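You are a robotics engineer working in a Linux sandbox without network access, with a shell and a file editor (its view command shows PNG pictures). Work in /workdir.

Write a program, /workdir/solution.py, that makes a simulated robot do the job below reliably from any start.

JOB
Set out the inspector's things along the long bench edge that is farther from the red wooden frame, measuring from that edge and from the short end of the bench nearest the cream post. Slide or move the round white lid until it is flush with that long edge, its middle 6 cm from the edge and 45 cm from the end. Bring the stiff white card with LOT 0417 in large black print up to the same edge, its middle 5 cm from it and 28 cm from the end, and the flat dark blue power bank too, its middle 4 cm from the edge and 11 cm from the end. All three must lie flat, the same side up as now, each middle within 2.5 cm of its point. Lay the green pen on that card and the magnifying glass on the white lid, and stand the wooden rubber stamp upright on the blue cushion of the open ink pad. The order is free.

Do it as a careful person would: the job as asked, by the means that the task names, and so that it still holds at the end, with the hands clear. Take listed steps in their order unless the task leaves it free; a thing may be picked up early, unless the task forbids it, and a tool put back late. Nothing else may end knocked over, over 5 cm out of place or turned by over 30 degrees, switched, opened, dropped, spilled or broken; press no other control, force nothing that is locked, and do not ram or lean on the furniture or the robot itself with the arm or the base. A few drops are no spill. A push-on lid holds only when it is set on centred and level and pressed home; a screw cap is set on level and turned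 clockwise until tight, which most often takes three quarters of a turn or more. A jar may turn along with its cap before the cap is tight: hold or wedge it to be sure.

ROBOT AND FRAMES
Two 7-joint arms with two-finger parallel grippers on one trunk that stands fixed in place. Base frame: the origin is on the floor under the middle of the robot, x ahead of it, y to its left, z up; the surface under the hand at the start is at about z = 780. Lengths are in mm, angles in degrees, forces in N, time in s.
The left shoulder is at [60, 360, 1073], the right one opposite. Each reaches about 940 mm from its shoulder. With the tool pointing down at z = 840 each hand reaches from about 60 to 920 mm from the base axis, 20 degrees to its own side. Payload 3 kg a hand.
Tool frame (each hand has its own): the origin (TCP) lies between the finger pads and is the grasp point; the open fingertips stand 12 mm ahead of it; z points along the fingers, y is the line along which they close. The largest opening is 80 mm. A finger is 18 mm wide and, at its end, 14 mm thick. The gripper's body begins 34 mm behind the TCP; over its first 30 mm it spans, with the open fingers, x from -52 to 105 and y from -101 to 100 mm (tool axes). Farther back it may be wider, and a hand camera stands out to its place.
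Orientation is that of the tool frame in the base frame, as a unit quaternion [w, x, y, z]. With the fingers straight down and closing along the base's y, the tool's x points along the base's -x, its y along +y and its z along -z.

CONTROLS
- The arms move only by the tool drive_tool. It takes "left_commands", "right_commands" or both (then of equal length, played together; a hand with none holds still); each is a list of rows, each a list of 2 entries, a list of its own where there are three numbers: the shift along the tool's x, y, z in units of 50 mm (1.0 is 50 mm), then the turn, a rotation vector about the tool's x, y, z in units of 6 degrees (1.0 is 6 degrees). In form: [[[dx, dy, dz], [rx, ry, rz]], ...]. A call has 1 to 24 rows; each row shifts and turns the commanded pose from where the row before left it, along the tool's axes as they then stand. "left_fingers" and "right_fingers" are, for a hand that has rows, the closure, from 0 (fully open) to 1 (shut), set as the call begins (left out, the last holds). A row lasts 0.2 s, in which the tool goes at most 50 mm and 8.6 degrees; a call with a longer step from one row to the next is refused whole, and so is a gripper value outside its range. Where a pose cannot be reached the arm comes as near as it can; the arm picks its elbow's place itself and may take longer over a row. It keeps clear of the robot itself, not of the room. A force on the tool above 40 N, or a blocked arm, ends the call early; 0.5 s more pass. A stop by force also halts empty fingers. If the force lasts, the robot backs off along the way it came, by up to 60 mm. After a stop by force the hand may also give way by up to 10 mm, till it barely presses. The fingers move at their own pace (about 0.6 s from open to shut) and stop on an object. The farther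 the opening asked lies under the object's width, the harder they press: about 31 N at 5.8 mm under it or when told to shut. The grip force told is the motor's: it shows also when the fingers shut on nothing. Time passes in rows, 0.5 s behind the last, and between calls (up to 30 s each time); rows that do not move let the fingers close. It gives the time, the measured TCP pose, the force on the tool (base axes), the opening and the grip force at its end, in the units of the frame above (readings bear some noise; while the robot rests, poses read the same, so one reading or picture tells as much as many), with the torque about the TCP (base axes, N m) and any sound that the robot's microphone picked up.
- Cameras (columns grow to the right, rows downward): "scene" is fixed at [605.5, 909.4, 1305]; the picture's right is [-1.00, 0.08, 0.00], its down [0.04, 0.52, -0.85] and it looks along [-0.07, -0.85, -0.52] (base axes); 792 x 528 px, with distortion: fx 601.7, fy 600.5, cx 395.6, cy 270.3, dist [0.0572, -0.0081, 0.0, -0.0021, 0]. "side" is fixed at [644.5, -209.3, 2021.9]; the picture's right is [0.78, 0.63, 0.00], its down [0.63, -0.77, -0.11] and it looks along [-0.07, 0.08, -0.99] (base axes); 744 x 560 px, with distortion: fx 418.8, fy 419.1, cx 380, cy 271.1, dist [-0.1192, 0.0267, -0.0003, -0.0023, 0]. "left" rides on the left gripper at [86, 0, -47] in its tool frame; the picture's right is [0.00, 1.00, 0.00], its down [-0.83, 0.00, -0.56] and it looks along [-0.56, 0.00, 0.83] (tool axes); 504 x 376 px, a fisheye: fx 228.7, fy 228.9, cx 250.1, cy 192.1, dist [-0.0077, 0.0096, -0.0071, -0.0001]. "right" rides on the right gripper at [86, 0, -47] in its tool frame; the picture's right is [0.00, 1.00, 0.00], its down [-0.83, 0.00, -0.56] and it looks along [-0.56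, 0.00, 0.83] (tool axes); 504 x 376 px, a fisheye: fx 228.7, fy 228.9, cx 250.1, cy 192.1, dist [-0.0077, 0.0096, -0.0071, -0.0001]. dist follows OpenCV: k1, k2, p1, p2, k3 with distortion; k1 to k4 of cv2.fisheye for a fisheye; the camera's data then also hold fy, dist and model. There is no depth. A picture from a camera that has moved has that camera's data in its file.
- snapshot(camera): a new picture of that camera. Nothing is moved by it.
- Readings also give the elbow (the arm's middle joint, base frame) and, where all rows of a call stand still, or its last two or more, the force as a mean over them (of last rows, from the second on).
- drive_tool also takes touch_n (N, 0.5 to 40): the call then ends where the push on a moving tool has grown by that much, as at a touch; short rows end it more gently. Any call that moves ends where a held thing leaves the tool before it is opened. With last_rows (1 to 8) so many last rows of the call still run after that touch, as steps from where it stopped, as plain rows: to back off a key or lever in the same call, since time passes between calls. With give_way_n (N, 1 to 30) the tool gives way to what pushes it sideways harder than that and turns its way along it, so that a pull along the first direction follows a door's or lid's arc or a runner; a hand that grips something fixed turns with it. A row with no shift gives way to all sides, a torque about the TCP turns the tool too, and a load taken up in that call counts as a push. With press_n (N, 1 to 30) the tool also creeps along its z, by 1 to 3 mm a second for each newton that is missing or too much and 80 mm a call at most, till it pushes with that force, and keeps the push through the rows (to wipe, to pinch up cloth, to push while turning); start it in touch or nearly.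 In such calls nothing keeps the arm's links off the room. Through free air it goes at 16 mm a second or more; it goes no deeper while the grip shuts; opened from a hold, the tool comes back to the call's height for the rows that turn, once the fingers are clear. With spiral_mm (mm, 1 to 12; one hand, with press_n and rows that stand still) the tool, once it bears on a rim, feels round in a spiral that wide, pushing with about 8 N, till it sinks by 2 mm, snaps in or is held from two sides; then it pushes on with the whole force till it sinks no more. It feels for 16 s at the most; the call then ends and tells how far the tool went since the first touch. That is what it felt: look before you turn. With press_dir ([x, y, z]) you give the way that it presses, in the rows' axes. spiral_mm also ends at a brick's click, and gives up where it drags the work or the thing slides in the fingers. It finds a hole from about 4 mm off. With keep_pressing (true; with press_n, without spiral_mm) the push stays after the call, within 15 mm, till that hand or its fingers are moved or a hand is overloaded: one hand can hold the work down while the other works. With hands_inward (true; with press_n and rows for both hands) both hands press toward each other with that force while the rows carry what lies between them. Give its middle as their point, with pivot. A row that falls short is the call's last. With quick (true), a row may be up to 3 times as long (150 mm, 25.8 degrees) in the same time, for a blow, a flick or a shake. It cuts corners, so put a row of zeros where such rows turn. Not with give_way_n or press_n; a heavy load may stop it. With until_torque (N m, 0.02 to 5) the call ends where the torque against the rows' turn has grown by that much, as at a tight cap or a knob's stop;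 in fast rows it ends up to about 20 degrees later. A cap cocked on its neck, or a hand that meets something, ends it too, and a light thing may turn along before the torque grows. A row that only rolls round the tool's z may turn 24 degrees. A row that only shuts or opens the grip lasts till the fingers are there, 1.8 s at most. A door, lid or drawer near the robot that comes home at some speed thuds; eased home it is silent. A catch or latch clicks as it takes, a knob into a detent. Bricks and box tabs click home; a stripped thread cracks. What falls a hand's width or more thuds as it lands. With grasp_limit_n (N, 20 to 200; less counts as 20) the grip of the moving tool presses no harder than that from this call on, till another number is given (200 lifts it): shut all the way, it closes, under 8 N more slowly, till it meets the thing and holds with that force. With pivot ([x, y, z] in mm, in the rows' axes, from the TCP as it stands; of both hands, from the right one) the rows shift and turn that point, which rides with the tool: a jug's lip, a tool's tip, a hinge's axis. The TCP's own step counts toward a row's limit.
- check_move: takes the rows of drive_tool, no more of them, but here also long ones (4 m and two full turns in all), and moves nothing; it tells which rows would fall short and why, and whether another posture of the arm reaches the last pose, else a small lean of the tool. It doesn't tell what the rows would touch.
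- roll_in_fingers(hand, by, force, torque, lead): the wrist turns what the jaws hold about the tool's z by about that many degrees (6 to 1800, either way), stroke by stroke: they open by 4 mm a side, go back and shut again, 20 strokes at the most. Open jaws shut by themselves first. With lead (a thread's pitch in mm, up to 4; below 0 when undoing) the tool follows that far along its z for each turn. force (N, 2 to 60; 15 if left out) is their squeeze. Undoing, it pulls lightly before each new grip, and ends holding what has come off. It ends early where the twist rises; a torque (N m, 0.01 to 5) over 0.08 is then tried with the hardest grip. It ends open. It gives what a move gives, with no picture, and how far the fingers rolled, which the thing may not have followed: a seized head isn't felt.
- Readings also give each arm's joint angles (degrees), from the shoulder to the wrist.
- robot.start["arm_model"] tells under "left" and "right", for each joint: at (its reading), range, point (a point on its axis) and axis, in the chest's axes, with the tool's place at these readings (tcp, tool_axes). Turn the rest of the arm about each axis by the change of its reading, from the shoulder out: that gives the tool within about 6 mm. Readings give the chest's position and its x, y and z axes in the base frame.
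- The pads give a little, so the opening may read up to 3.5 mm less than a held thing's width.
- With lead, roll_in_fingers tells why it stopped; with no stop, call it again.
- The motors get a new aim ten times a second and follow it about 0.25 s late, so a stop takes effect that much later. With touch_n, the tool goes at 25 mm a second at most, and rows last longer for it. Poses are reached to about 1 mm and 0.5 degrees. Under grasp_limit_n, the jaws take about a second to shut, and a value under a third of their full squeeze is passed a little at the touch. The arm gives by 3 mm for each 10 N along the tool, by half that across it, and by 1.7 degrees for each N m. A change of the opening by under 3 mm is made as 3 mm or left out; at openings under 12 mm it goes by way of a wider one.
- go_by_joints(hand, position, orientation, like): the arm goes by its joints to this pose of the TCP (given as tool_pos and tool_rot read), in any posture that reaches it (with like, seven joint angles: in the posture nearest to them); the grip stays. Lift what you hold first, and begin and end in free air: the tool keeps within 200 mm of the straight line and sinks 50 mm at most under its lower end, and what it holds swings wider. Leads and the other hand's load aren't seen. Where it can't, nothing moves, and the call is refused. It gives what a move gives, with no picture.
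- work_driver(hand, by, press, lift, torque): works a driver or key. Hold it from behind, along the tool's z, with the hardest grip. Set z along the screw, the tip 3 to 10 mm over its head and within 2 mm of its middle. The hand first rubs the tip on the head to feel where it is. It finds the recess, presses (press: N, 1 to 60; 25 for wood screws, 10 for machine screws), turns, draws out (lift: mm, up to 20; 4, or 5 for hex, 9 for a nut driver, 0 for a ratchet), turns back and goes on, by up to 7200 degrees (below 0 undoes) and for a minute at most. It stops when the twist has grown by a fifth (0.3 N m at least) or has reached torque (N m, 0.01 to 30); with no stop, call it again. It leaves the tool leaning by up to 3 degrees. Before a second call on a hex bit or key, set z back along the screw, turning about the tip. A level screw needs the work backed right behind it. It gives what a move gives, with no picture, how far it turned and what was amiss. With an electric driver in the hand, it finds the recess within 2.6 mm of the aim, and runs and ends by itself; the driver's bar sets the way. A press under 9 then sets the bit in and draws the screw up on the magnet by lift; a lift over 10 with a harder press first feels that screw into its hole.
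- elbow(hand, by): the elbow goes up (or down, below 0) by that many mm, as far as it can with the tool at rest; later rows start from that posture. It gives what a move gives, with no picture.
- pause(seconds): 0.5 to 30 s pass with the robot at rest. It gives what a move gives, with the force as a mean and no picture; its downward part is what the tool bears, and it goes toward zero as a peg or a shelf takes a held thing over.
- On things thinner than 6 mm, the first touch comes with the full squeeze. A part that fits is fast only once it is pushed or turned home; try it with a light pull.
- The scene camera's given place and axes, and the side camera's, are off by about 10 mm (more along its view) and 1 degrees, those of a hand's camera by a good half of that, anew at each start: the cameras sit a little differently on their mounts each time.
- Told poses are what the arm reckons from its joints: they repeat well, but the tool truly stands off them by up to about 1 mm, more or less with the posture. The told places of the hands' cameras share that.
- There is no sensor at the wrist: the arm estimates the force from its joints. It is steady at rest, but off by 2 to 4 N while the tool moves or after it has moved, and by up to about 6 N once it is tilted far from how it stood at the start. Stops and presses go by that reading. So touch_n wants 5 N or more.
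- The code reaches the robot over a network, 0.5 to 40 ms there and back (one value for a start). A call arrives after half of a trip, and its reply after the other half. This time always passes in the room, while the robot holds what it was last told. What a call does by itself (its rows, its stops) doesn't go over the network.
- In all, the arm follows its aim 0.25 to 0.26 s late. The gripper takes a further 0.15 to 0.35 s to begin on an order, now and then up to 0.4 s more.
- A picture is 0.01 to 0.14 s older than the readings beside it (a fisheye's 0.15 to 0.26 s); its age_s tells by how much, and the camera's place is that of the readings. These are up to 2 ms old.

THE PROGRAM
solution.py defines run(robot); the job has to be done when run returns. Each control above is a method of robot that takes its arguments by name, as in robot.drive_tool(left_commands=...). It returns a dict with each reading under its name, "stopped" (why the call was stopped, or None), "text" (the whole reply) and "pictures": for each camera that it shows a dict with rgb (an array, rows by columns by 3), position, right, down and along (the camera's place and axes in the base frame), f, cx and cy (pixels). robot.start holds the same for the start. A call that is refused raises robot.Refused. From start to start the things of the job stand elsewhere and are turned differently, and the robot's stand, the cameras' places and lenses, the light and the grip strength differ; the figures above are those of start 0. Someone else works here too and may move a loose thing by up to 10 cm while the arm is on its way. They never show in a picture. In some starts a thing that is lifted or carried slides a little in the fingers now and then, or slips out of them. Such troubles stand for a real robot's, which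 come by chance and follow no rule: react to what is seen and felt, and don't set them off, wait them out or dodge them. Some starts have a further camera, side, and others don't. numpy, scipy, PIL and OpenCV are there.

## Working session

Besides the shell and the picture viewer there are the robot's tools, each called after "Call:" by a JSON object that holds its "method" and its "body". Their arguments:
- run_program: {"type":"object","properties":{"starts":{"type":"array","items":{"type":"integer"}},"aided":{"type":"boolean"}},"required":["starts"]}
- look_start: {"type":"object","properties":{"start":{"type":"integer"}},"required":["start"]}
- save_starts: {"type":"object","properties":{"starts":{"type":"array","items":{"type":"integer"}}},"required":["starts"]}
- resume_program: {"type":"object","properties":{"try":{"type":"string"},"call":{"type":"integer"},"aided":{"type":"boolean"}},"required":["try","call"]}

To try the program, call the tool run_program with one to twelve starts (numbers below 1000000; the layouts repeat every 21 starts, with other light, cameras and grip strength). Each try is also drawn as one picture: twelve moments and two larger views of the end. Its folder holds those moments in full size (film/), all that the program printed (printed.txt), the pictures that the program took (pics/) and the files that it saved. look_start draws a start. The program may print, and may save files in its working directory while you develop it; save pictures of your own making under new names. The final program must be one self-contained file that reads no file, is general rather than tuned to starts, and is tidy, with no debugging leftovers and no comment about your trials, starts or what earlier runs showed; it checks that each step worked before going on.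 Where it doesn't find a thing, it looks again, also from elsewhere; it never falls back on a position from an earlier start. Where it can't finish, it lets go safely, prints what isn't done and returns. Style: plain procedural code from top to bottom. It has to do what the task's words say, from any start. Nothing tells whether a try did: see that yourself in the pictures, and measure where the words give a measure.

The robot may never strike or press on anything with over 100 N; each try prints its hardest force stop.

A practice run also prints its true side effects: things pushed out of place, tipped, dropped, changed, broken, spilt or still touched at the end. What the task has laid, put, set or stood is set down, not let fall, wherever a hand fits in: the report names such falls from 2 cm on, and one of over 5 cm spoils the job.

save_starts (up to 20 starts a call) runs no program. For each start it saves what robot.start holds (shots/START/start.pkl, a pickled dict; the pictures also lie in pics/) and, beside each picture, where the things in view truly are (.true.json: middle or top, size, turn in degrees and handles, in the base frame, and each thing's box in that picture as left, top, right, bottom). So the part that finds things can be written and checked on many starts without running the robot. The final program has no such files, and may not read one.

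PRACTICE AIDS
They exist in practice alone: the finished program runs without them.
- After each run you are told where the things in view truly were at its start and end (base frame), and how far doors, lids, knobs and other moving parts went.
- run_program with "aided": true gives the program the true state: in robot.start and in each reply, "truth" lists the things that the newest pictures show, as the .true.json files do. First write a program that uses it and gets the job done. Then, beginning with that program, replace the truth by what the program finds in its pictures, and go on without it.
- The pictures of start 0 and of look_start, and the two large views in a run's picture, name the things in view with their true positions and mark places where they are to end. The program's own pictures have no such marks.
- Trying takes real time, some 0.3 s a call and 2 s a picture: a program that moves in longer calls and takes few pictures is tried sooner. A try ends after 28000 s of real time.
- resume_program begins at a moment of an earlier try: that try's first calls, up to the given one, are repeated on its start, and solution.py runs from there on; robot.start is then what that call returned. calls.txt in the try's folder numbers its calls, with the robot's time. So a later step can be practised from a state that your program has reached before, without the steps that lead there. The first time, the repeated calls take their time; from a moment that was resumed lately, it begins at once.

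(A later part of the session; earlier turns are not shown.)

Call:
{"method": "run_program", "body": {"starts": [84,88,93], "aided": true}}

```text
start 84: the program ran to its end; ended at 864 s after 319 calls; force stops 0; side effects: stamp tipped; picture: runs/038_start84/film.png
truly, at the start (base frame, mm): lid middle [750.0, 90.0, 785.0], turned 90.0 degrees; bare bench strip top [680.0, -120.0, 780.0], turned 90.0 degrees; inspection card middle [650.0, 262.0, 780.0], turned 90.0 degrees; power bank middle [792.0, 408.0, 787.0], turned 90.0 degrees; pen middle [605.0, -119.0, 785.0], turned -107.0 degrees; magnifying glass middle [644.0, -377.0, 789.0], turned 65.0 degrees; rubber stamp middle [780.0, -305.0, 819.0], turned -44.0 degrees; ink pad top [786.0, -60.0, 794.0], turned 90.0 degrees; ink pad middle [750.0, -60.0, 788.0], turned 90.0 degrees; green-slip bag middle [885.0, -53.0, 895.0], turned 90.0 degrees; rejected pin middle [916.0, -260.0, 788.0], turned 84.0 degrees; steel bowl middle [930.0, -260.0, 809.0], turned 90.0 degrees; rejected pin middle [930.0, -258.0, 788.0], turned -85.0 degrees; rejected pin middle [944.0, -263.0, 788.0], turned 98.0 degrees; large pin bag middle [974.0, -459.0, 910.0], turned 90.0 degrees
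truly, at the end (base frame, mm): lid middle [613.0, 49.0, 785.0], turned 92.0 degrees; bare bench strip top [680.0, -120.0, 780.0], turned 90.0 degrees; inspection card middle [604.0, 218.0, 780.0], turned 94.0 degrees; power bank middle [592.0, 390.0, 787.0], turned 90.0 degrees; pen middle [603.0, 222.0, 786.0], turned -86.0 degrees; magnifying glass middle [609.0, 42.0, 798.0], turned 60.0 degrees; rubber stamp middle [718.0, -94.0, 805.0], turned 106.0 degrees; ink pad top [786.0, -60.0, 794.0], turned 90.0 degrees
truly, parts that move: fan rotor turns from 0 (shut) to 360 (open) degrees: -0 at the start, -0 to -0 on the way, -0 at the end
Not done: stamp
calls 319 time 863.6 tries [0, 3, 7, 2, 24, 24, 2, 2] searches 3

start 88: the program ran to its end; ended at 1131 s after 581 calls; force stops 0; side effects: none; picture: runs/038_start88/film.png
truly, at the start (base frame, mm): lid middle [650.0, 90.0, 785.0], turned 90.0 degrees; bare bench strip top [580.0, -120.0, 780.0], turned 90.0 degrees; inspection card middle [677.0, 227.0, 780.0], turned 90.0 degrees; power bank middle [708.0, 375.0, 787.0], turned 90.0 degrees; pen middle [521.0, -114.0, 785.0], turned 115.0 degrees; magnifying glass middle [603.0, -470.0, 789.0], turned 90.0 degrees; rubber stamp middle [680.0, -246.0, 819.0], turned 126.0 degrees; ink pad top [648.0, -135.0, 794.0], turned -7.0 degrees; ink pad middle [652.0, -99.0, 788.0], turned -7.0 degrees; blue-slip bag middle [785.0, 112.0, 910.0], turned 90.0 degrees; green-slip bag middle [785.0, -52.0, 895.0], turned 90.0 degrees; black desk fan plug middle [944.0, 255.0, 915.0], turned 90.0 degrees; steel bowl middle [830.0, -260.0, 809.0], turned 90.0 degrees; rejected pin middle [816.0, -260.0, 788.0], turned 84.0 degrees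; rejected pin middle [830.0, -258.0, 788.0], turned -85.0 degrees
truly, at the end (base frame, mm): lid middle [510.0, 52.0, 785.0], turned 90.0 degrees; bare bench strip top [580.0, -120.0, 780.0], turned 90.0 degrees; inspection card middle [501.0, 221.0, 780.0], turned 90.0 degrees; power bank middle [489.0, 390.0, 787.0], turned 90.0 degrees; pen middle [500.0, 222.0, 786.0], turned 90.0 degrees; magnifying glass middle [507.0, 42.0, 798.0], turned 75.0 degrees; rubber stamp middle [646.0, -135.0, 833.0], turned 173.0 degrees; ink pad top [648.0, -134.0, 794.0], turned -7.0 degrees; stud bag middle [568.0, -897.0, 880.0], turned 90.0 degrees
truly, parts that move: fan rotor turns from 0 (shut) to 360 (open) degrees: -0 at the start, -0 to -0 on the way, -0 at the end
fell [ 82.3 765.6] [819.  63.   0.] -> OK [-3.  1. 39.] tries 2 0 searches 0 61s
fell [125.4 675.7] [795.  30.  89.] -> OK [-1. -1. 39.] tries 3 6 searches 0 142s
fell [134.1 869.7] [795. 156.  89.] -> OK [-1. -1. 39.] tries 2 5 searches 0 118s
fell [232.3 722.8] [ 795. -158.   89.] -> OK [-1.  0. 39.] tries 3 5 searches 0 126s
fell [178.5 576.7] [805. 153. 105.] -> OK [-2. -1. 39.] tries 3 5 searches 2 138s
All six things are set out.
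calls 581 time 1131.1 tries [0, 0, 0, 0, 3, 5, 0, 0] searches 2

start 93: the program ran to its end; ended at 971 s after 522 calls; force stops 0; side effects: none; picture: runs/038_start93/film.png
truly, at the start (base frame, mm): lid middle [550.0, 90.0, 785.0], turned 90.0 degrees; bare bench strip top [480.0, -120.0, 780.0], turned 90.0 degrees; inspection card middle [424.0, 320.0, 780.0], turned 90.0 degrees; power bank middle [607.0, 310.0, 787.0], turned 90.0 degrees; pen middle [390.0, -130.0, 785.0], turned 90.0 degrees; magnifying glass middle [435.0, -508.0, 789.0], turned -51.0 degrees; rubber stamp middle [581.0, -333.0, 819.0], turned 26.0 degrees; ink pad top [507.0, -118.0, 794.0], turned -5.0 degrees; ink pad middle [510.0, -82.0, 788.0], turned -5.0 degrees; green-slip bag middle [685.0, -52.0, 895.0], turned 90.0 degrees; blue-slip bag middle [685.0, 112.0, 910.0], turned 90.0 degrees; steel bowl middle [730.0, -260.0, 809.0], turned 90.0 degrees; rejected pin middle [716.0, -260.0, 788.0], turned 84.0 degrees; rejected pin middle [730.0, -258.0, 788.0], turned -85.0 degrees; rejected pin middle [744.0, -263.0, 788.0], turned 98.0 degrees; black desk fan plug middle [844.0, 255.0, 915.0], turned 90.0 degrees
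truly, at the end (base frame, mm): lid middle [413.0, 50.0, 785.0], turned 92.0 degrees; bare bench strip top [480.0, -120.0, 780.0], turned 90.0 degrees; inspection card middle [399.0, 220.0, 780.0], turned 90.0 degrees; power bank middle [390.0, 388.0, 787.0], turned 90.0 degrees; pen middle [401.0, 221.0, 786.0], turned 90.0 degrees; magnifying glass middle [408.0, 43.0, 798.0], turned 60.0 degrees; rubber stamp middle [505.0, -121.0, 833.0], turned 171.0 degrees; ink pad top [507.0, -118.0, 794.0], turned -5.0 degrees; stud bag middle [468.0, -897.0, 880.0], turned 90.0 degrees; collar bag middle [667.0, -698.0, 815.0], turned 90.0 degrees; blue rag middle [679.0, -720.0, 813.0], its own corners [[742.0, -817.0, 783.0], [767.0, -657.0, 781.0], [630.0, -631.0, 796.0], [592.0, -777.0, 782.0]], 68% lying open
truly, parts that move: fan rotor turns from 0 (shut) to 360 (open) degrees: -0 at the start, -0 to -0 on the way, -0 at the end
fell [ 69. 623.] [ 819. -106.    0.] -> OK [ 1. -2. 39.] tries 2 0 searches 0 44s
fell [171. 591.] [ 806. -175.   79.] -> OK [-2. -2. 39.] tries 3 3 searches 0 112s
fell [145. 713.] [795. 116.  89.] -> OK [-3.  0. 39.] tries 3 2 searches 0 84s
fell [ 92. 605.] [803. 117. 108.] -> OK [-2. -3. 39.] tries 3 4 searches 0 118s
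fell [108. 655.] [803. 148. 109.] -> OK [-2. -3. 39.] tries 3 6 searches 0 154s
All six things are set out.
calls 522 time 971.2 tries [0, 0, 0, 0, 3, 6, 0, 0] searches 0
```

```bash
cd /workdir && ls && wc -l parts/*.py && cat build.py && head -c 6000 runs/038_start84/dev.txt
```

```text
build.py
clutter.pk
cm.py
cols.pkl
cols.py
data
dbg.py
dev.py
dry.py
dry2.py
ev.py
explib.py
falltest.py
final.py
layouts.pk
lv.py
m.png
m1.png
m2.png
m3.png
mont.py
outward.py
parts
parts_v1
parts_v2
parts_v3
pics
pl.py
ref.py
runs
rv.py
sc.py
seg.py
shapes.py
shots
show.py
sl.py
solution.py
ss.py
st.py
start0
summ.py
tb.py
tc.py
tf.py
tfp.py
tm.py
tm2.py
tv.pkl
tv.py
wb.py
wb2.py
  181 parts/1_head.py
  311 parts/2_vision.py
   86 parts/3_track.py
  334 parts/4_plan.py
  296 parts/5_move.py
 1208 total
import glob,sys
s='\n\n\n'.join(open(f).read().strip('\n') for f in sorted(glob.glob('parts/*.py')))+'\n'
open('final.py','w').write(s)
open('solution.py','w').write(s+('\n\n'+open('dev.py').read() if 'dev' in sys.argv else ''))
print(len(s.splitlines()),'lines')
    1 t4 l n16  [ 392.1  314.7 1084.6] F [ 0.8 -0.2  1.4] gap 80.0 q7 5.8  
    2 t4 l n1 {'touch_n': 8} [ 392.2  314.7 1079.5] F [0.3 0.  0.8] gap 80.0 q7 5.8  
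    3 t7 r n3 {'touch_n': 8} [ 564.5 -306.2 1080.3] F [-0.7  0.3 -1.1] gap 80.0 q7 5.9  
    4 t8 l n3  [ 379.7  329.9 1079.6] F [0.1 0.3 0.1] gap 80.0 q7 4.2  
    6 t10 r n7  [ 379.7 -330.2 1079.9] F [-0.6  1.2  0.6] gap 80.0 q7 4.6  
    8 t12 l n7  [ 329.5  580.3 1049.9] F [1.  0.1 0.4] gap 80.0 q7 -25.5  
    9 t15 r n14 {'right_fingers': 0} [ 700.1  -24.9 1000.4] F [ 0.3  1.5 -0.7] gap 80.0 q7 -43.3  
    11 t19 r n14 {'right_fingers': 0} [ 660.2 -124.4 1040.1] F [-1.5  0.2  0.1] gap 80.0 q7 21.8  
    13 t22 r n13 {'right_fingers': 0} [ 698.4 -124.6  979.8] F [ 0.1  1.5 -0.6] gap 80.0 q7 87.7  
    15 t25 r n13 {'right_fingers': 0} [ 656.4 -403.7 1040.6] F [0.5 1.1 0.8] gap 80.0 q7 -4.9  
    17 t28 r n14 {'right_fingers': 0} [ 697.5 -405.5  978.9] F [-0.4 -0.1 -1.4] gap 80.0 q7 -79.0  
    19 t32 r n14  [ 329.8 -579.2 1050.1] F [-2.4  1.4  0.3] gap 80.0 q7 -30.4  
    20 t35 l n14 {'left_fingers': 0} [702.7 303.7 979.6] F [-0.8  0.9 -0.3] gap 80.0 q7 -73.7  
    22 t39 l n14 {'left_fingers': 0} [ 662.6  215.9 1039.7] F [0.4 0.5 0.7] gap 80.0 q7 10.2  
    24 t42 l n14 {'left_fingers': 0} [ 700.5   55.3 1001. ] F [0.2 0.4 0.3] gap 80.0 q7 92.2  
PLAN lid left m14.1 c3.7 from [213.4 405.3] [21.5  0.   0. ] to [112.1 434.8] [21.5  0.   0. ] spot [144.2 425.4] 0  0.2s
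    26 t73 l n14 {'left_fingers': 1.0} [765.4  94.  905.6] F [0.2 0.3 1.2] gap 0.0 q7 17.4  
  look#0 lid [200.5 409. ] z0 y-0 e[ 1.5 -0.2]
PLAN lid left m14.1 c2.2 from [213.9 405. ] [21.5  0.   0. ] to [112.7 434.6] [21.5  0.   0. ] spot [144.8 425.2] 0  0.1s
    28 t75 l n3 {'left_fingers': 1.0} [764.3  93.1 904.5] F [0.9 0.9 0.3] gap 0.0 q7 17.5  
    29 t79 l n5 {'touch_n': 9} [764.9  93.4 821.6] F [1.3 1.2 1.5] gap 0.0 q7 16.9  
  close#1 lid True score 0.83 shift 1.4 true 1.5
    31 t81 l n6 {'touch_n': 9} [764.9  93.2 808.4] F [-0.3  1.1  0.6] gap 0.0 q7 17.2  
    32 t84 l n10 {'touch_n': 5} [764.9  93.2 801.6] F [-0.2  0.9  1.1] gap 0.0 q7 17.3 TOUCH 
      TRUE lid [750.  90. 785.  90.   0.] -> [711.  79. 785.  90.   0.]
    33 t89 l n24  [713.4  79.4 801.6] F [3.5 2.1 5.6] gap 0.0 q7 18.9  
      TRUE lid [711.  79. 785.  90.   0.] -> [673.  67. 785.  91.   0.]
    34 t94 l n21  [663.7  64.  801.7] F [3.2 2.3 7.8] gap 0.0 q7 21.5  
    35 t96 l n8  [662.5  63.3 902.3] F [ 0.1  1.4 -0.8] gap 0.0 q7 23.0  
    36 t97 l n3  [695.1  74.2 904.5] F [ 0.8 -0.3 -0.3] gap 0.0 q7 20.7  
  look#2 lid [123.6 432.4] z0 y-0 e[ 1.4 -0.3]
PLAN lid left m13.4 c0.2 from [145.8 426.2] [21.5  0.   0. ] to [ 64.4 448.8] [21.5  0.   0. ] spot [ 78.8 444.8] 0  0.1s
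    38 t99 l n3 {'left_fingers': 1.0} [697.5  72.7 905.4] F [ 1.2  0.4 -0.3] gap 0.0 q7 21.1  
    39 t103 l n5 {'touch_n': 9} [696.3  72.6 821.8] F [ 0.4 -0.2  1.7] gap 0.0 q7 20.3  
  close#3 lid True score 0.96 shift 0.6 true 1.5
    41 t105 l n6 {'touch_n': 9} [696.9  72.3 808.3] F [0.5 0.8 0.9] gap 0.0 q7 20.7  
    42 t107 l n10 {'touch_n': 5} [696.4  72.7 801.6] F [0.5 0.3 2.9] gap 0.0 q7 20.7 TOUCH 
      TRUE lid [673.  67. 785.  91.   0.] -> [635.  56. 785.  91.   0.]
    43 t113 l n24  [645.6  57.3 801.8] F [3.4 2.5 6.8] gap 0.0 q7 23.2  
      TRUE lid [635.  56. 785.  91.   0.] -> [613.  49. 785.  92.   0.]
    44 t116 l n12  [617.   48.6 801.5] F [4.3 3.1 5.2] gap 0.0 q7 25.0  
    45 t118 l n8  [616.4  48.9 901.6] F [ 0.9  1.2 -0.3] gap 0.0 q7 26.2  
    46 t119 l n3  [628.6  54.  905.4] F [0.5 0.6 0.2] gap 0.0 q7 25.7  
  look#4 lid [ 63.  450.3] z0 y-0 e[0.8 0. ]
PLAN card left m45.4 c0.1 from [117.3 222. ] [12.8 -0.   0. ] to [ 53.5 277. ] [12.8 -0.   0. ] spot [ 64.7 267.3] 90  0.2s
    48 t121 l n8 {'left_fingers': 1.0} [668.7 277.3 905.1] F [-0.2  0.8  1.5] gap 0.0 q7 3.8  
  look#5 card [ 98.6 237.2] z0 y90 e[ 0.3 -0. ]
PLAN card left m45.4 c0.1 from [115.7 222.3] [12.8 -0.   0. ] to [ 53.4 277. ] [12.8 -0.   0. ] spot [ 64.4 267.4] 90  0.4s
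    50 t123 l n3 {'left_fingers': 1.0} [667.5 276.5 905.2] F [0.4 1.2 1.3] gap 0.0 q7 3.4  
      TRUE card [650. 262. 780.  90.   0.] -> [738. 217. 780.  94.   0.]
    51 t127 l n5 {'touch_n': 9} [668.  277.6 813.2] F [0.6 1.4 0. ] gap 0.0 q7 1.4  
  close#6 card False score 0.60 shift 88.7 true 98.5
    53 t130 l n7  [667.2 277.  904.6] F [-0.4  0.6  0.7] gap 0.0 q7 3.5  
    54 t131 l n3  [667.3 277.5 905.5] F [-0.4 -0.4 -0.6] gap 0.0 q7 2.9  
  look#7 card [187. 282.] z0 y94 e[ 0.5 -0.2]
PLAN power bank left m18.3 c2.7 from [241.9  90.7] [ 15.  -90.3   0. ] to [ 40. 110.] [ 15.  -90.2   0. ] spot [ 40. 110.] 90 ('route', [], 45) 0.1s
    56 t135 l n16 {'left_fingers': 0.0} [794.3 408.4 905.7] F [-0.3  1.1  0.6] gap 80.0 q7 -92.7  
  look#8 power bank [241.   90.1] z0 y90 e[1.3 0.5]
PLAN power bank left m18.3 c1.2 from [241.   90.1] [ 15. -90.   0.] to [ 40. 110.] [ 15.  -90.2   0. ] spot [ 40. 110.] 90 ('route', [], 45) 0.1s
    58 t137 l n3 {'left_fingers': 0.0} [793.5 408.2 905. ] F [0.6 0.9 0.3] gap 80.0 q7 -92.6  
    59 t140 l n4 {'touch_n': 9} [793.7 408.  827.4] F [-1.1  1.   1.1] gap 80.0 q7 -92.7  
  close#9 power bank True score 0.82 shift 1.4 true 1.4
    61 t142 l n1 {'touch_n': 9} [793.5 408.2 818.8] F [-0.6  0.6  1.8] gap 80.0 q7 -92.2  
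    62 t144 l n7 {'touch_n': 9} [793.3 409.  802.4] F [-0.8  0.5  2.2] gap 80.0 q7 -92.4  
    63 t146 l n7 {'touch_n': 5} [793.1 408.2 793.8] F [1.3 0.8 1.4] gap 80.0 q7 -92.2  
    64 t147 l n3 {'left_fingers': 1.0} [793.1 408.1 793.9] F [ 0.4 -0.7  1.3] gap 68.0 q7 -91.9  
      TRUE power bank [793. 408. 788.  90.   0.] -> [794. 409. 819.  90.   1.]
    65 t148 l n4  [793.9 408.7 825.3] F [ 0.4  1.6 -2.5] gap 68.0 q7 -93.3  
      TRUE power bank [794. 409. 819.  90.   1.] -> [592. 390. 818.  90.   0.]
    66 t151 l n12  [591.7 389.8 824.4] F [ 1.1  0.9 -2.2] gap 68.0 q7 -92.1  
      TRUE power bank [592. 390. 818.  90.   0.] -> [593. 389. 813.  90.   0.]
    67 t152 l n2 {'touch_n': 9} [592.8 38
```

```bash
cd /workdir && cat parts/1_head.py parts/2_vision.py
```

```text
"""Set out the inspector's things along the bench edge.

The robot stands at the long edge away from the red frame, with the cream post's end of the
bench to its left. The hand cameras survey the bench and are calibrated against each other's
views. Then one step at a time is planned, checked from close by, carried out and checked again.

Lengths are in mm and angles in degrees. A thing's pose is [x, y, z of its underside, yaw];
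a hand's pose is [x, y, z of the TCP, yaw, tilt], with the fingers down at a tilt of zero.
Bench coordinates are the distances from the long edge and from the short end.
"""
from itertools import product

import cv2
import numpy as np
from scipy import ndimage
from scipy.optimize import least_squares
from scipy.spatial.transform import Rotation

TABLE = 780.0
SIDES = {"left": 1, "right": -1}
GOALS = {"lid": (60, 450), "card": (50, 280), "power bank": (40, 110)}
BASES = {"stamp": "ink pad", "magnifier": "lid", "pen": "card"}
ORDER = ("lid", "power bank", "card", "pen", "magnifier", "stamp")
THINGS = ("ink pad", *ORDER)
FALLEN = "fallen stamp"  # the stamp on its side counts as a thing of its own, with its origin in the knob
TWINS = {"stamp": FALLEN, FALLEN: "stamp"}
LOOSE = {*BASES, FALLEN}

# How a thing looks: for each colour, level slices through it as rounded rectangles
# (x, y, z, half length, half width, corner radius, wall thickness or 0 if solid).
LOOKS = {
    "ink pad": {
        "blue": [(0, 0, 14, 50, 31, 1, 0)],
        "plain": [(0, 36, 2, 54, 71, 4, 0), (0, 0, 15, 54, 35, 4, 0), (0, 72, 9, 54, 35, 4, 0)],
    },
    "lid": {"white": [(0, 0, 9, 58, 58, 58, 0)]},
    "card": {"white": [(0, 0, 0.8, 63.5, 38, 0, 0)]},
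    "power bank": {
        "plain": [(0, 0, 3, 70, 34, 10, 0), (0, 0, 13, 70, 34, 10, 0)],
        "navy": [(0, 0, 14, 68, 32, 9, 0)],
    },
    "stamp": {
        "wood": [(0, 0, z, 31, 13, 2, 0) for z in (5, 11, 17)]
        + [(0, 0, z, r, r, r, 0) for z, r in
           ((24, 8), (31, 7.5), (38, 9), (45, 12), (52, 14.5), (59, 15.5), (66, 13.5), (72, 8))],
    },
    FALLEN: {
        "pale": [(-48, 0, z, 8.5, 31, 2, 0) for z in (2, 9, 15, 21, 28)]
        + [(x, 0, 15 + rise * r, share * r, share * r, share * r, 0)
           for x, r in ((0, 15.5), (-9, 13.5), (-18, 10), (-27, 7.5), (-36, 8))
           for rise, share in ((-0.7, 0.7), (0, 1), (0.7, 0.7))],
    },
    "magnifier": {
        "dark": [(52.5, 0, z, 42, 42, 42, 5) for z in (4, 9, 14)]
        + [(-66, 0, 9, 31, 12, 12, 0), (-35, 0, 9, 20, 10, 10, 0), (-10, 0, 9, 25, 8, 4, 0)],
    },
    "pen": {"lime": [(-21.5, 0, 5, 41.5, 5.5, 3, 0)], "dark": [(37, 0, 5, 17, 5.5, 2, 0)]},
}

# The room a thing takes up, as rounded boxes (x, y, half length, half width, corner radius, height).
SOLIDS = {
    "ink pad": [(0, 0, 55, 36, 4, 14), (0, 72, 55, 36, 4, 14)],
    "lid": [(0, 0, 58, 58, 58, 9.5)],
    "card": [(0, 0, 63.5, 38, 0, 0.8)],
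    "power bank": [(0, 0, 70, 34, 8, 15)],
    "stamp": [(0, 0, 31, 15, 2, 20), (0, 0, 16, 16, 16, 78)],
    FALLEN: [(-49, 0, 10, 31, 2, 30), (-12, 0, 28, 15.5, 15, 31)],
    "magnifier": [(52.5, 0, 42, 42, 42, 16), (-42, 0, 55, 12, 10, 18)],
    "pen": [(0, 0, 71, 6, 5, 11)],
}

SYMMETRY = {**dict.fromkeys(LOOKS, 360), "lid": 10, "card": 180, "power bank": 180, "stamp": 180}

# Ways to grip the things that are lifted, the best first: the opening, the width there,
# the fingertips' height, places along the thing, places across it, and turns of the hand.
GRIPS = {
    "power bank": [(80, 68, 3, (0, -15, 15, -30, 30), (0,), (0, 180))],
    "stamp": [(56, 31, 45, (0,), (0,), range(0, 360, 15))],
    FALLEN: [(56, 31, 3, (0,), (0,), (0, 180)), (76, 62, 17, (-48,), (0,), (0, 180)),
             (32, 18, 3, (-25,), (0,), (0, 180)), (34, 19, 17, (-49,), (22, -22), (90, 270))],
    "magnifier": [(opening, 16, 2, (-8, -18, -30), (0,), (0, 180)) for opening in (44, 30)],
    "pen": [(opening, 10.5, 2, (0, -15, 15, -30, 30, -45), (0,), (0, 180)) for opening in (36, 20)],
}
# Ways to lie on a base, the best first: shifts along the thing, shifts across it, and turns.
RESTS = {
    "stamp": ((0, -6, 6), (0, -4, 4), (0, -5, 5)),
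    "magnifier": ((-8, 0, -16), (0, -8, 8), range(0, 180, 15)),
    "pen": ((0, -10, 10), (0, -10, 10), (0, -10, 10, -20, 20)),
}

# The hand as discs: the body (x, y, z, radius in the tool frame), and a finger from its inner face.
BODY = [(0, y, -34, 33) for y in (-70, -35, 0, 35, 70)] + [
    (-22, 0, -34, 31), (50, 0, -34, 22), (84, 0, -34, 22), (0, 0, -130, 52), (0, 0, -200, 52)]
FINGER = [(7, 12, 10), (14, -10, 15)]
SHOULDER = np.array([60, 360, 1073])
TILTS = (0, -8, -14, -20, 12, 24)
LANES = (200, 150, 105, 65, 35)
LIFTS = (30, 38, 50, 105)
HOVER, OVERHEAD = TABLE + 125, TABLE + 300
PARKED = {"left": np.array([330.0, 580, 1050, 0, 0]), "right": np.array([330.0, -580, 1050, 0, 0])}
# Where the bench is looked at from: the hand, its bench coordinates, its height and its yaw.
STATIONS = [
    ("right", 150, 520, 220, 75), ("right", 110, 620, 260, 0), ("right", 150, 620, 200, -70),
    ("right", 110, 900, 260, 0), ("right", 150, 900, 200, 75),
    ("left", 150, 190, 200, -75), ("left", 110, 280, 260, 0), ("left", 150, 440, 220, 75),
]
AMPLE, ENOUGH, BRUSHING = 15, 4, -20  # margins of room and reach

FOLLOW = 0.8  # the most that a dragged thing follows of the fingers' way
DIGGING = {"lid": (120, 60), "card": (80, 50)}  # angles off straight outward between which digging in grows
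MOST_TRIES = 24
STILL = [[0, 0, 0], [0, 0, 0]]

STRIP = (360, 1150)  # the part of the bench that is searched, from the edge and from the end
CELL = 3.0
# The overlap that a fit needs where a thing is expected, and where it is not.
FAIR_FIT = 0.5
SURE_FIT = {"ink pad": 0.8, "lid": 0.78, "card": 0.76, "power bank": 0.62, "stamp": 0.62, FALLEN: 0.66,
            "magnifier": 0.58, "pen": 0.68}

state = {}


# ---------------------------------------------------------------- geometry

def turned(xy, degrees):
    """Points turned about the origin."""
    xy = np.asarray(xy, float)
    c, s = np.cos(np.radians(degrees)), np.sin(np.radians(degrees))
    return np.stack([c * xy[..., 0] - s * xy[..., 1], s * xy[..., 0] + c * xy[..., 1]], -1)


def wrapped(degrees, period=360):
    return (degrees + period / 2) % period - period / 2


def in_frame(xy, pose):
    """Base points in the frame of a thing."""
    return turned(xy - pose[:2], -pose[3])


def from_bench(uv):
    return state["corner"] + turned(np.asarray(uv, float) * [1, -1], state["skew"])


def to_bench(xy):
    return turned(xy - state["corner"], -state["skew"]) * [1, -1]


def box_distance(xy, x, y, half_x, half_y, radius):
    """Signed distance from points to a rounded rectangle."""
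    a = np.abs(xy[..., 0] - x) - (half_x - radius)
    b = np.abs(xy[..., 1] - y) - (half_y - radius)
    return np.hypot(np.maximum(a, 0), np.maximum(b, 0)) + np.minimum(np.maximum(a, b), 0) - radius


def footprint_distance(name, pose, xy):
    return np.min([box_distance(in_frame(xy, pose), *box[:5]) for box in SOLIDS[name]], 0)


def stepped(waypoints, stride):
    """Poses along straight legs, at most a stride and a small turn apart."""
    poses = []
    for a, b in zip(waypoints, waypoints[1:]):
        steps = max(np.linalg.norm(b[:3] - a[:3]) / stride, np.linalg.norm(b[3:] - a[3:]) / 6.5, 1)
        poses.extend(np.linspace(a, b, int(np.ceil(steps)) + 1)[1:])
    return np.array(poses)


def raised(pose, z):
    return np.r_[pose[:2], z, pose[3:]]


def grid(xs, ys):
    return np.stack(np.meshgrid(xs, ys, indexing="ij"), -1).astype(float)


def ramp(value, zero, one):
    return np.clip((value - zero) / (one - zero), 0, 1)


# ---------------------------------------------------------------- pictures

def colour_maps(rgb, fingers, shaded):
    """How well each pixel matches each colour that matters, with the fingers' grey as neutral."""
    rgb = cv2.GaussianBlur(rgb.astype(np.float32), (0, 0), 0.7)
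    grey = np.median(rgb[fingers], 0) * [1.035, 0.98, 1.0]
    rgb *= np.float32(np.clip(grey.mean() / grey, 0.85, 1.18))
    red, green, blue = rgb[..., 0], rgb[..., 1], rgb[..., 2]
    light = rgb.mean(-1)
    g_r, b_g, r_b = ((a - b) / (light + 15) for a, b in ((green, red), (blue, green), (red, blue)))
    least_green = np.interp(light, [60, 100, 135, 170, 200], [0.19, 0.14, 0.10, 0.07, 0.06])
    greenish = ramp(g_r / least_green, 0.5, 1.5) * ramp(b_g, 0.07, 0.01)
    lime = ramp(g_r, 0.05, 0.2) * ramp(r_b / (np.abs(g_r) + 0.1), -0.36, -0.16) * ramp(b_g, -0.10, -0.22)
    peak = 130 if shaded else np.clip(np.percentile(light, 99.5), 185, 235)
    white = ramp(light / peak, 0.57, 0.85) * ramp(np.abs(r_b), 0.3, 0.2) * (1 - greenish * ramp(light, 225, 200))
    wood = ramp(r_b, 0.14, 0.3) * ramp(g_r, 0.1, 0.02) * ramp(g_r / (np.abs(r_b) + 0.01), -0.85, -0.7)
    return {
        "bench": greenish * (1 - lime) * (1 - white), "lime": lime, "white": white,
        "wood": wood, "pale": np.maximum(wood, white),
        "plain": (1 - greenish) * ramp(light, 215, 185),
        "blue": ramp(b_g, 0.18, 0.32) * ramp(r_b, -0.25, -0.42),
        "navy": ramp(b_g, 0.0, 0.07) * ramp(r_b, -0.55, -0.42) * ramp(light, 215, 185),
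        "dark": ramp(g_r / least_green, 0.85, 0.35) * ramp(light, 185, 140) * (1 - wood),
    }


def lens_angle(picture, angle):
    k = picture["dist"]
    return angle * (1 + k[0] * angle ** 2 + k[1] * angle ** 4 + k[2] * angle ** 6 + k[3] * angle ** 8)


def camera_rays(picture):
    """The sight line of each pixel of a fisheye, in the camera's axes."""
    height, width = picture["rgb"].shape[:2]
    column, row = np.meshgrid(np.arange(width), np.arange(height))
    x, y = (column - picture["cx"]) / picture["f"], (row - picture["cy"]) / picture["fy"]
    radius = np.hypot(x, y) + 1e-9
    angles = np.linspace(0, 1.5, 300)
    angle = np.interp(radius, lens_angle(picture, angles), angles)
    return np.stack([np.sin(angle) * x / radius, np.sin(angle) * y / radius, np.cos(angle)], -1)


def camera_pose(picture, error):
    """A camera's place and axes, given the shift and turn by which it sits off on its mount."""
    axes = np.stack([picture["right"], picture["down"], picture["along"]], 1)
    return picture["position"] + axes @ error[:3], axes @ Rotation.from_rotvec(error[3:], degrees=True).as_matrix()


def prepare(view):
    """Work out a view's sight lines, its colours, and which pixels can tell where a colour is."""
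    own_rays = camera_rays(view["picture"])
    view["origin"], view["axes"] = camera_pose(view["picture"], state["mount"][view["hand"]])
    view["rays"] = own_rays @ view["axes"].T
    start, rays = (view["origin"] - view["tcp"]) @ view["tool"], view["rays"] @ view["tool"]
    in_lens = own_rays[..., 2] > 0.48
    view["open"] = in_lens & (view["rays"][..., 2] < -0.25)
    for face in (-12, 14, 10):
        hit = start + rays * ((face - start[0]) / np.minimum(rays[..., :1], -1e-3))
        off_finger = np.abs(np.abs(hit[..., 1]) - view["gap"] / 2 - 13)
        view["open"] &= ~(((off_finger < 19) & (hit[..., 2] < 18)) | (hit[..., 2] < -15))
    fingers = in_lens & (off_finger < 5) & (np.abs(hit[..., 2] + 18) < 10)
    shaded = view["origin"][2] < TABLE + 120  # by the hand itself
    view["colours"] = colour_maps(view["picture"]["rgb"], fingers, shaded)

    no_stamp = view["open"] & (ndimage.maximum_filter(view["colours"]["wood"], 3) < 0.5)
    on_bench = (to_bench(at_height(view["origin"], view["rays"], TABLE)) > 2).all(-1)
    view["usable"] = {
        "white": view["open"] & on_bench if shaded else view["open"], "blue": no_stamp, "lime": no_stamp,
        **dict.fromkeys(("wood", "pale"), view["open"] & on_bench),
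        **dict.fromkeys(("plain", "dark", "navy"), no_stamp & on_bench),
    }
    return view


def pixels_of(view, xy, z):
    """Where points at height z show in a view, as columns and rows."""
    picture = view["picture"]
    q = (np.concatenate([xy, np.full_like(xy[..., :1], z)], -1) - view["origin"]) @ view["axes"]
    radius = np.hypot(q[..., 0], q[..., 1]) + 1e-9
    scale = lens_angle(picture, np.minimum(np.arctan2(radius, q[..., 2]), 1.5)) / radius
    return (np.float32(picture["cx"] + picture["f"] * scale * q[..., 0]),
            np.float32(picture["cy"] + picture["fy"] * scale * q[..., 1]))


def from_above(view, image, xy, z):
    """An image of the view laid out on a level grid of points; zero where they are hidden."""
    return cv2.remap(np.float32(image * view["open"]), *pixels_of(view, xy, z), cv2.INTER_LINEAR)


def at_height(origin, rays, z):
    return origin[:2] + rays[..., :2] * ((z - origin[2]) / np.minimum(rays[..., 2:], -1e-3))


def outline_distance(slices, pose, origin, rays):
    """How far sight lines pass outside a thing's outline; below zero where they hit it."""
    nearest = np.inf
    for x, y, z, half_x, half_y, radius, wall in slices:
        d = box_distance(in_frame(at_height(origin, rays, pose[2] + z), pose), x, y, half_x, half_y, radius)
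        nearest = np.minimum(nearest, np.maximum(d, -d - wall) if wall else d)
    return nearest


def middle_height(name):
    return np.mean([piece[2] for piece in next(iter(LOOKS[name].values()))])


def footprint_points(name, pose, border):
    """A row of points that cover a thing's footprint and a border around it."""
    points = grid(np.arange(-120, 121, 5), np.arange(-120, 121, 5))
    return pose[:2] + turned(points[None, footprint_distance(name, np.zeros(4), points) < border], pose[3])


def in_view(view, name, pose):
    """Whether a thing at this pose and its surroundings would show, and steeply enough."""
    shown = from_above(view, 1, footprint_points(name, pose, 10), pose[2] + middle_height(name))
    sight = view["origin"] - pose[:3]
    return shown.mean() > 0.85 and sight[2] > 0.55 * np.linalg.norm(sight)


def doubt(view, pose):
    """About how far off a place may be that is measured in this view."""
    sight = view["origin"] - pose[:3]
    return sight @ sight / sight[2] / 350


def fit(view, name, pose):
    """Move a thing's outline onto the picture. Gives the pose and the overlap, from 0 to 1."""
    pose = np.array(pose, float)
    span = np.linalg.norm(view["origin"] - pose[:3])
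    near = (view["rays"] @ (pose[:3] - view["origin"]) > np.sqrt(max(span ** 2 - 135 ** 2, 0)))
    for other in () if name in LOOSE else state["things"].keys() & LOOSE:
        slices = sum(LOOKS[other].values(), [])
        near[near] = outline_distance(slices, state["things"][other], view["origin"], view["rays"][near]) > 3
    pools = []
    for colour, slices in LOOKS[name].items():
        pool = near & view["usable"][colour]
        pools.append((slices, view["rays"][pool], view["colours"][colour][pool]))

    def layers(band):
        for slices, rays, match in pools:
            d = outline_distance(slices, pose, view["origin"], rays)
            yield slices, rays, match, d, np.flatnonzero(np.abs(d) < band)

    for softness in (4.0, 2.0, max(0.8, span / 300)):
        samples = [(slices, rays[rim][::len(rim) // 1200 + 1], match[rim][::len(rim) // 1200 + 1])
                   for slices, rays, match, _, rim in layers(3 * softness + 3)]
        if len(samples[0][1]) < 30:
            return pose, 0.0

        def misfit(step):
            trial = pose + [step[0], step[1], 0, step[2]]
            return np.concatenate([
                0.5 - 0.5 * np.tanh(outline_distance(slices, trial, view["origin"], rays) / softness) - match
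                for slices, rays, match in samples] + [0.02 * step])

        step = least_squares(misfit, np.zeros(3), method="lm", xtol=1e-2, ftol=1e-3, max_nfev=40).x
        pose += [step[0], step[1], 0, step[2]]
    overlaps = []
    for _, _, match, d, _ in layers(0):
        inside, around = d < -span / 500, (d > span / 250) & (d < 9)
        if inside.any() and around.any():
            overlaps.append(match[inside].mean() * (1 - match[around].mean()))
    if len(overlaps) < len(pools):
        return pose, 0.0
    overlap = 0.65 * overlaps[0] + 0.35 * overlaps[-1]
    if name == "magnifier":  # its ring or its handle alone fits well, and beyond the edge nothing tells against it
        overlap *= (to_bench(footprint_points(name, pose, 0)) > -5).all(-1).mean()
    return pose, float(overlap)


def templates(name):
    """A thing's outline from above at each yaw: positive inside, negative just around it."""
    if name not in state["templates"]:
        points = grid(CELL * np.arange(-42, 43), CELL * np.arange(-42, 43))
        rays = np.concatenate([points, np.full_like(points[..., :1], -1e5)], -1)
        state["templates"][name] = {}
        for yaw in range(0, SYMMETRY[name], 10):
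            masks = []
            for slices in LOOKS[name].values():
                d = outline_distance(slices, np.array([0, 0, 0, yaw]), np.array([0, 0, 1e5]), rays)
                inside, around = d < 1, (d > 3) & (d < 12)
                masks.append(np.float32(inside / inside.sum() - around / around.sum()))
            state["templates"][name][yaw] = masks
    return state["templates"][name]


def search(view, name, z):
    """The likeliest few poses of a thing on the part of the bench that a view shows."""
    u = np.arange(-150, STRIP[0] + 130, CELL)
    v = to_bench(view["origin"][:2])[1] + np.arange(-540, 540, CELL)
    xy = from_bench(grid(u, v)[:, ::-1])
    plans = [from_above(view, view["colours"][colour] * view["usable"][colour], xy, z + middle_height(name))
             for colour in LOOKS[name]]
    yaws = list(templates(name))
    scores = np.array([
        sum(share * cv2.matchTemplate(plan, mask, cv2.TM_CCORR) for plan, mask, share in zip(plans, masks, (1, 0.5)))
        for masks in templates(name).values()])
    xy = xy[42:-42, 42:-42]
    uv = to_bench(xy)
    best = scores.max(0) * ((uv > -10) & (uv < STRIP)).all(-1)
    poses = []
    while len(poses) < 3 and best.max() > 0.25:
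        i, j = np.unravel_index(best.argmax(), best.shape)
        poses.append(np.array([*xy[i, j], z, yaws[scores[:, i, j].argmax()] + state["skew"]]))
        best[np.linalg.norm(xy - xy[i, j], axis=-1) < 40] = 0
    if name == "stamp":
        poses = [pose + [0, 0, 0, yaw] for pose in poses[:2] for yaw in (0, 60, 120)]
    return poses


def detect(view, name, z=TABLE):
    """The best fit of a thing in a view, as pose and overlap."""
    fits = [fit(view, name, pose) for pose in search(view, name, z)]
    return max((found for found in fits if in_view(view, name, found[0])), key=lambda found: found[1],
               default=(None, 0.0))


# ---------------------------------------------------------------- the bench and the cameras

def border_points(view, along_edge):
    """Points where the green top begins, scanning in from the long edge or from the short end."""
    x, y = view["origin"][:2]
    if along_edge:
        xy = grid(y + np.arange(-300, 300, 6), np.arange(150, 800))[..., ::-1]
    else:
        xy = grid(state["corner"][0] + np.arange(15, 330, 4), y + np.arange(400, -250, -1))
    green, shown = from_above(view, view["colours"]["bench"], xy, TABLE), from_above(view, 1, xy, TABLE)
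    inside = ndimage.minimum_filter1d(green, 15, axis=1, origin=-7) > 0.5
    lines = np.flatnonzero(inside.any(1))
    first = inside[lines].argmax(1)
    clear = (first > 12) & (shown[lines, first - 12] > 0.9)
    return xy[lines[clear], first[clear]]


def border_line(along, inward, slopes):
    """Slope and offset of the line with many points on it and few outside it. Things hide the rest."""
    options = []
    for slope in slopes:
        offsets = np.sort(inward - slope * along)
        votes = (np.searchsorted(offsets, offsets + 6) - np.arange(len(offsets))
                 - 3 * np.searchsorted(offsets, offsets - 25))
        options.append((votes.max(), slope, offsets[votes.argmax()] + 3))
    _, slope, offset = max(options)
    on_line = np.abs(inward - slope * along - offset) < 4
    if len(slopes) > 1:
        slope = np.polyfit(along[on_line], inward[on_line], 1)[0]
    return slope, np.median((inward - slope * along)[on_line])


def find_bench(views):
    """Find the bench's corner and the direction of its long edge. False if they aren't in view."""
    edge = np.concatenate([border_points(view, True) for view in views])
    if len(edge) < 30:
        return False
    slope, x0 = border_line(edge[:, 1], edge[:, 0], np.arange(-0.2, 0.2, 0.005))
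    state["corner"] = np.array([x0 + slope * edge[:, 1].max(), 0])
    end = np.concatenate([border_points(view, False) for view in views if view["hand"] == "left"])
    if len(end) < 20:
        return False
    y0 = -border_line(end[:, 0], -end[:, 1], [slope])[1]
    state["corner"] = np.linalg.solve([[1, -slope], [slope, 1]], [x0, y0])
    state["skew"] = -np.degrees(np.arctan(slope))
    return True


def calibrate(sightings):
    """Find how each camera sits on its mount, so that all views put each thing at one place."""
    names = sorted({name for _, name, _ in sightings})
    heights = [pose[2] + middle_height(name) for _, name, pose in sightings]
    rays = [(np.append(pose[:2], z) - view["origin"]) @ view["axes"]
            for (view, _, pose), z in zip(sightings, heights)]

    def misfit(values):
        mount, places = dict(zip(SIDES, values[:12].reshape(2, 6))), values[12:].reshape(-1, 2)
        errors = [values[:12] / np.tile([5, 5, 10, 0.6, 0.6, 0.6], 2) / 2]
        for (view, name, pose), ray, z in zip(sightings, rays, heights):
            origin, axes = camera_pose(view["picture"], mount[view["hand"]])
            errors.append((at_height(origin, axes @ ray, z) - places[names.index(name)]) / doubt(view, pose))
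        return np.concatenate(errors)

    places = [np.median([pose[:2] for _, seen, pose in sightings if seen == name], 0) for name in names]
    guess = np.concatenate([state["mount"][hand] for hand in SIDES] + places)
    values = least_squares(misfit, guess, loss="cauchy", f_scale=1.5, max_nfev=60).x
    state["mount"] = dict(zip(SIDES, values[:12].reshape(2, 6)))


def agreed_sightings(views):
    """Each thing's best fit in any of the views, and the fits in other views that agree with it."""
    sightings = []
    for name in THINGS:
        found = [(view, *detect(view, name)) for view in views]
        _, best_pose, best_overlap = max(found, key=lambda entry: entry[2])
        sightings += [(view, name, pose) for view, pose, overlap in found
                      if overlap > max(FAIR_FIT, best_overlap - 0.25)
                      and np.linalg.norm(pose[:2] - best_pose[:2]) < 45
                      and abs(wrapped(pose[3] - best_pose[3], SYMMETRY[name])) < 20]
    return sightings


def map_clutter(views):
    """Chart the distance to other things. Room is free where a view looks through it onto bare top."""
    uv = grid(np.arange(-300, 600, CELL), np.arange(-300, 1500, CELL))
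    free = (uv < 15).any(-1)
    for view in views:
        ground = at_height(view["origin"], view["rays"], TABLE)
        bare = (view["colours"]["bench"] > 0.5) | (to_bench(ground) < 10).any(-1)
        for name, pose in state["things"].items():
            bare |= footprint_distance(name, pose, ground) < 20
        free |= from_above(view, bare & (view["rays"][..., 2] < -0.5), from_bench(uv), TABLE + 22) > 0.5
    clutter = ndimage.binary_opening(~free, np.ones((10, 10)))
    state["clutter"] = CELL * (ndimage.distance_transform_edt(~clutter) - ndimage.distance_transform_edt(clutter))
```

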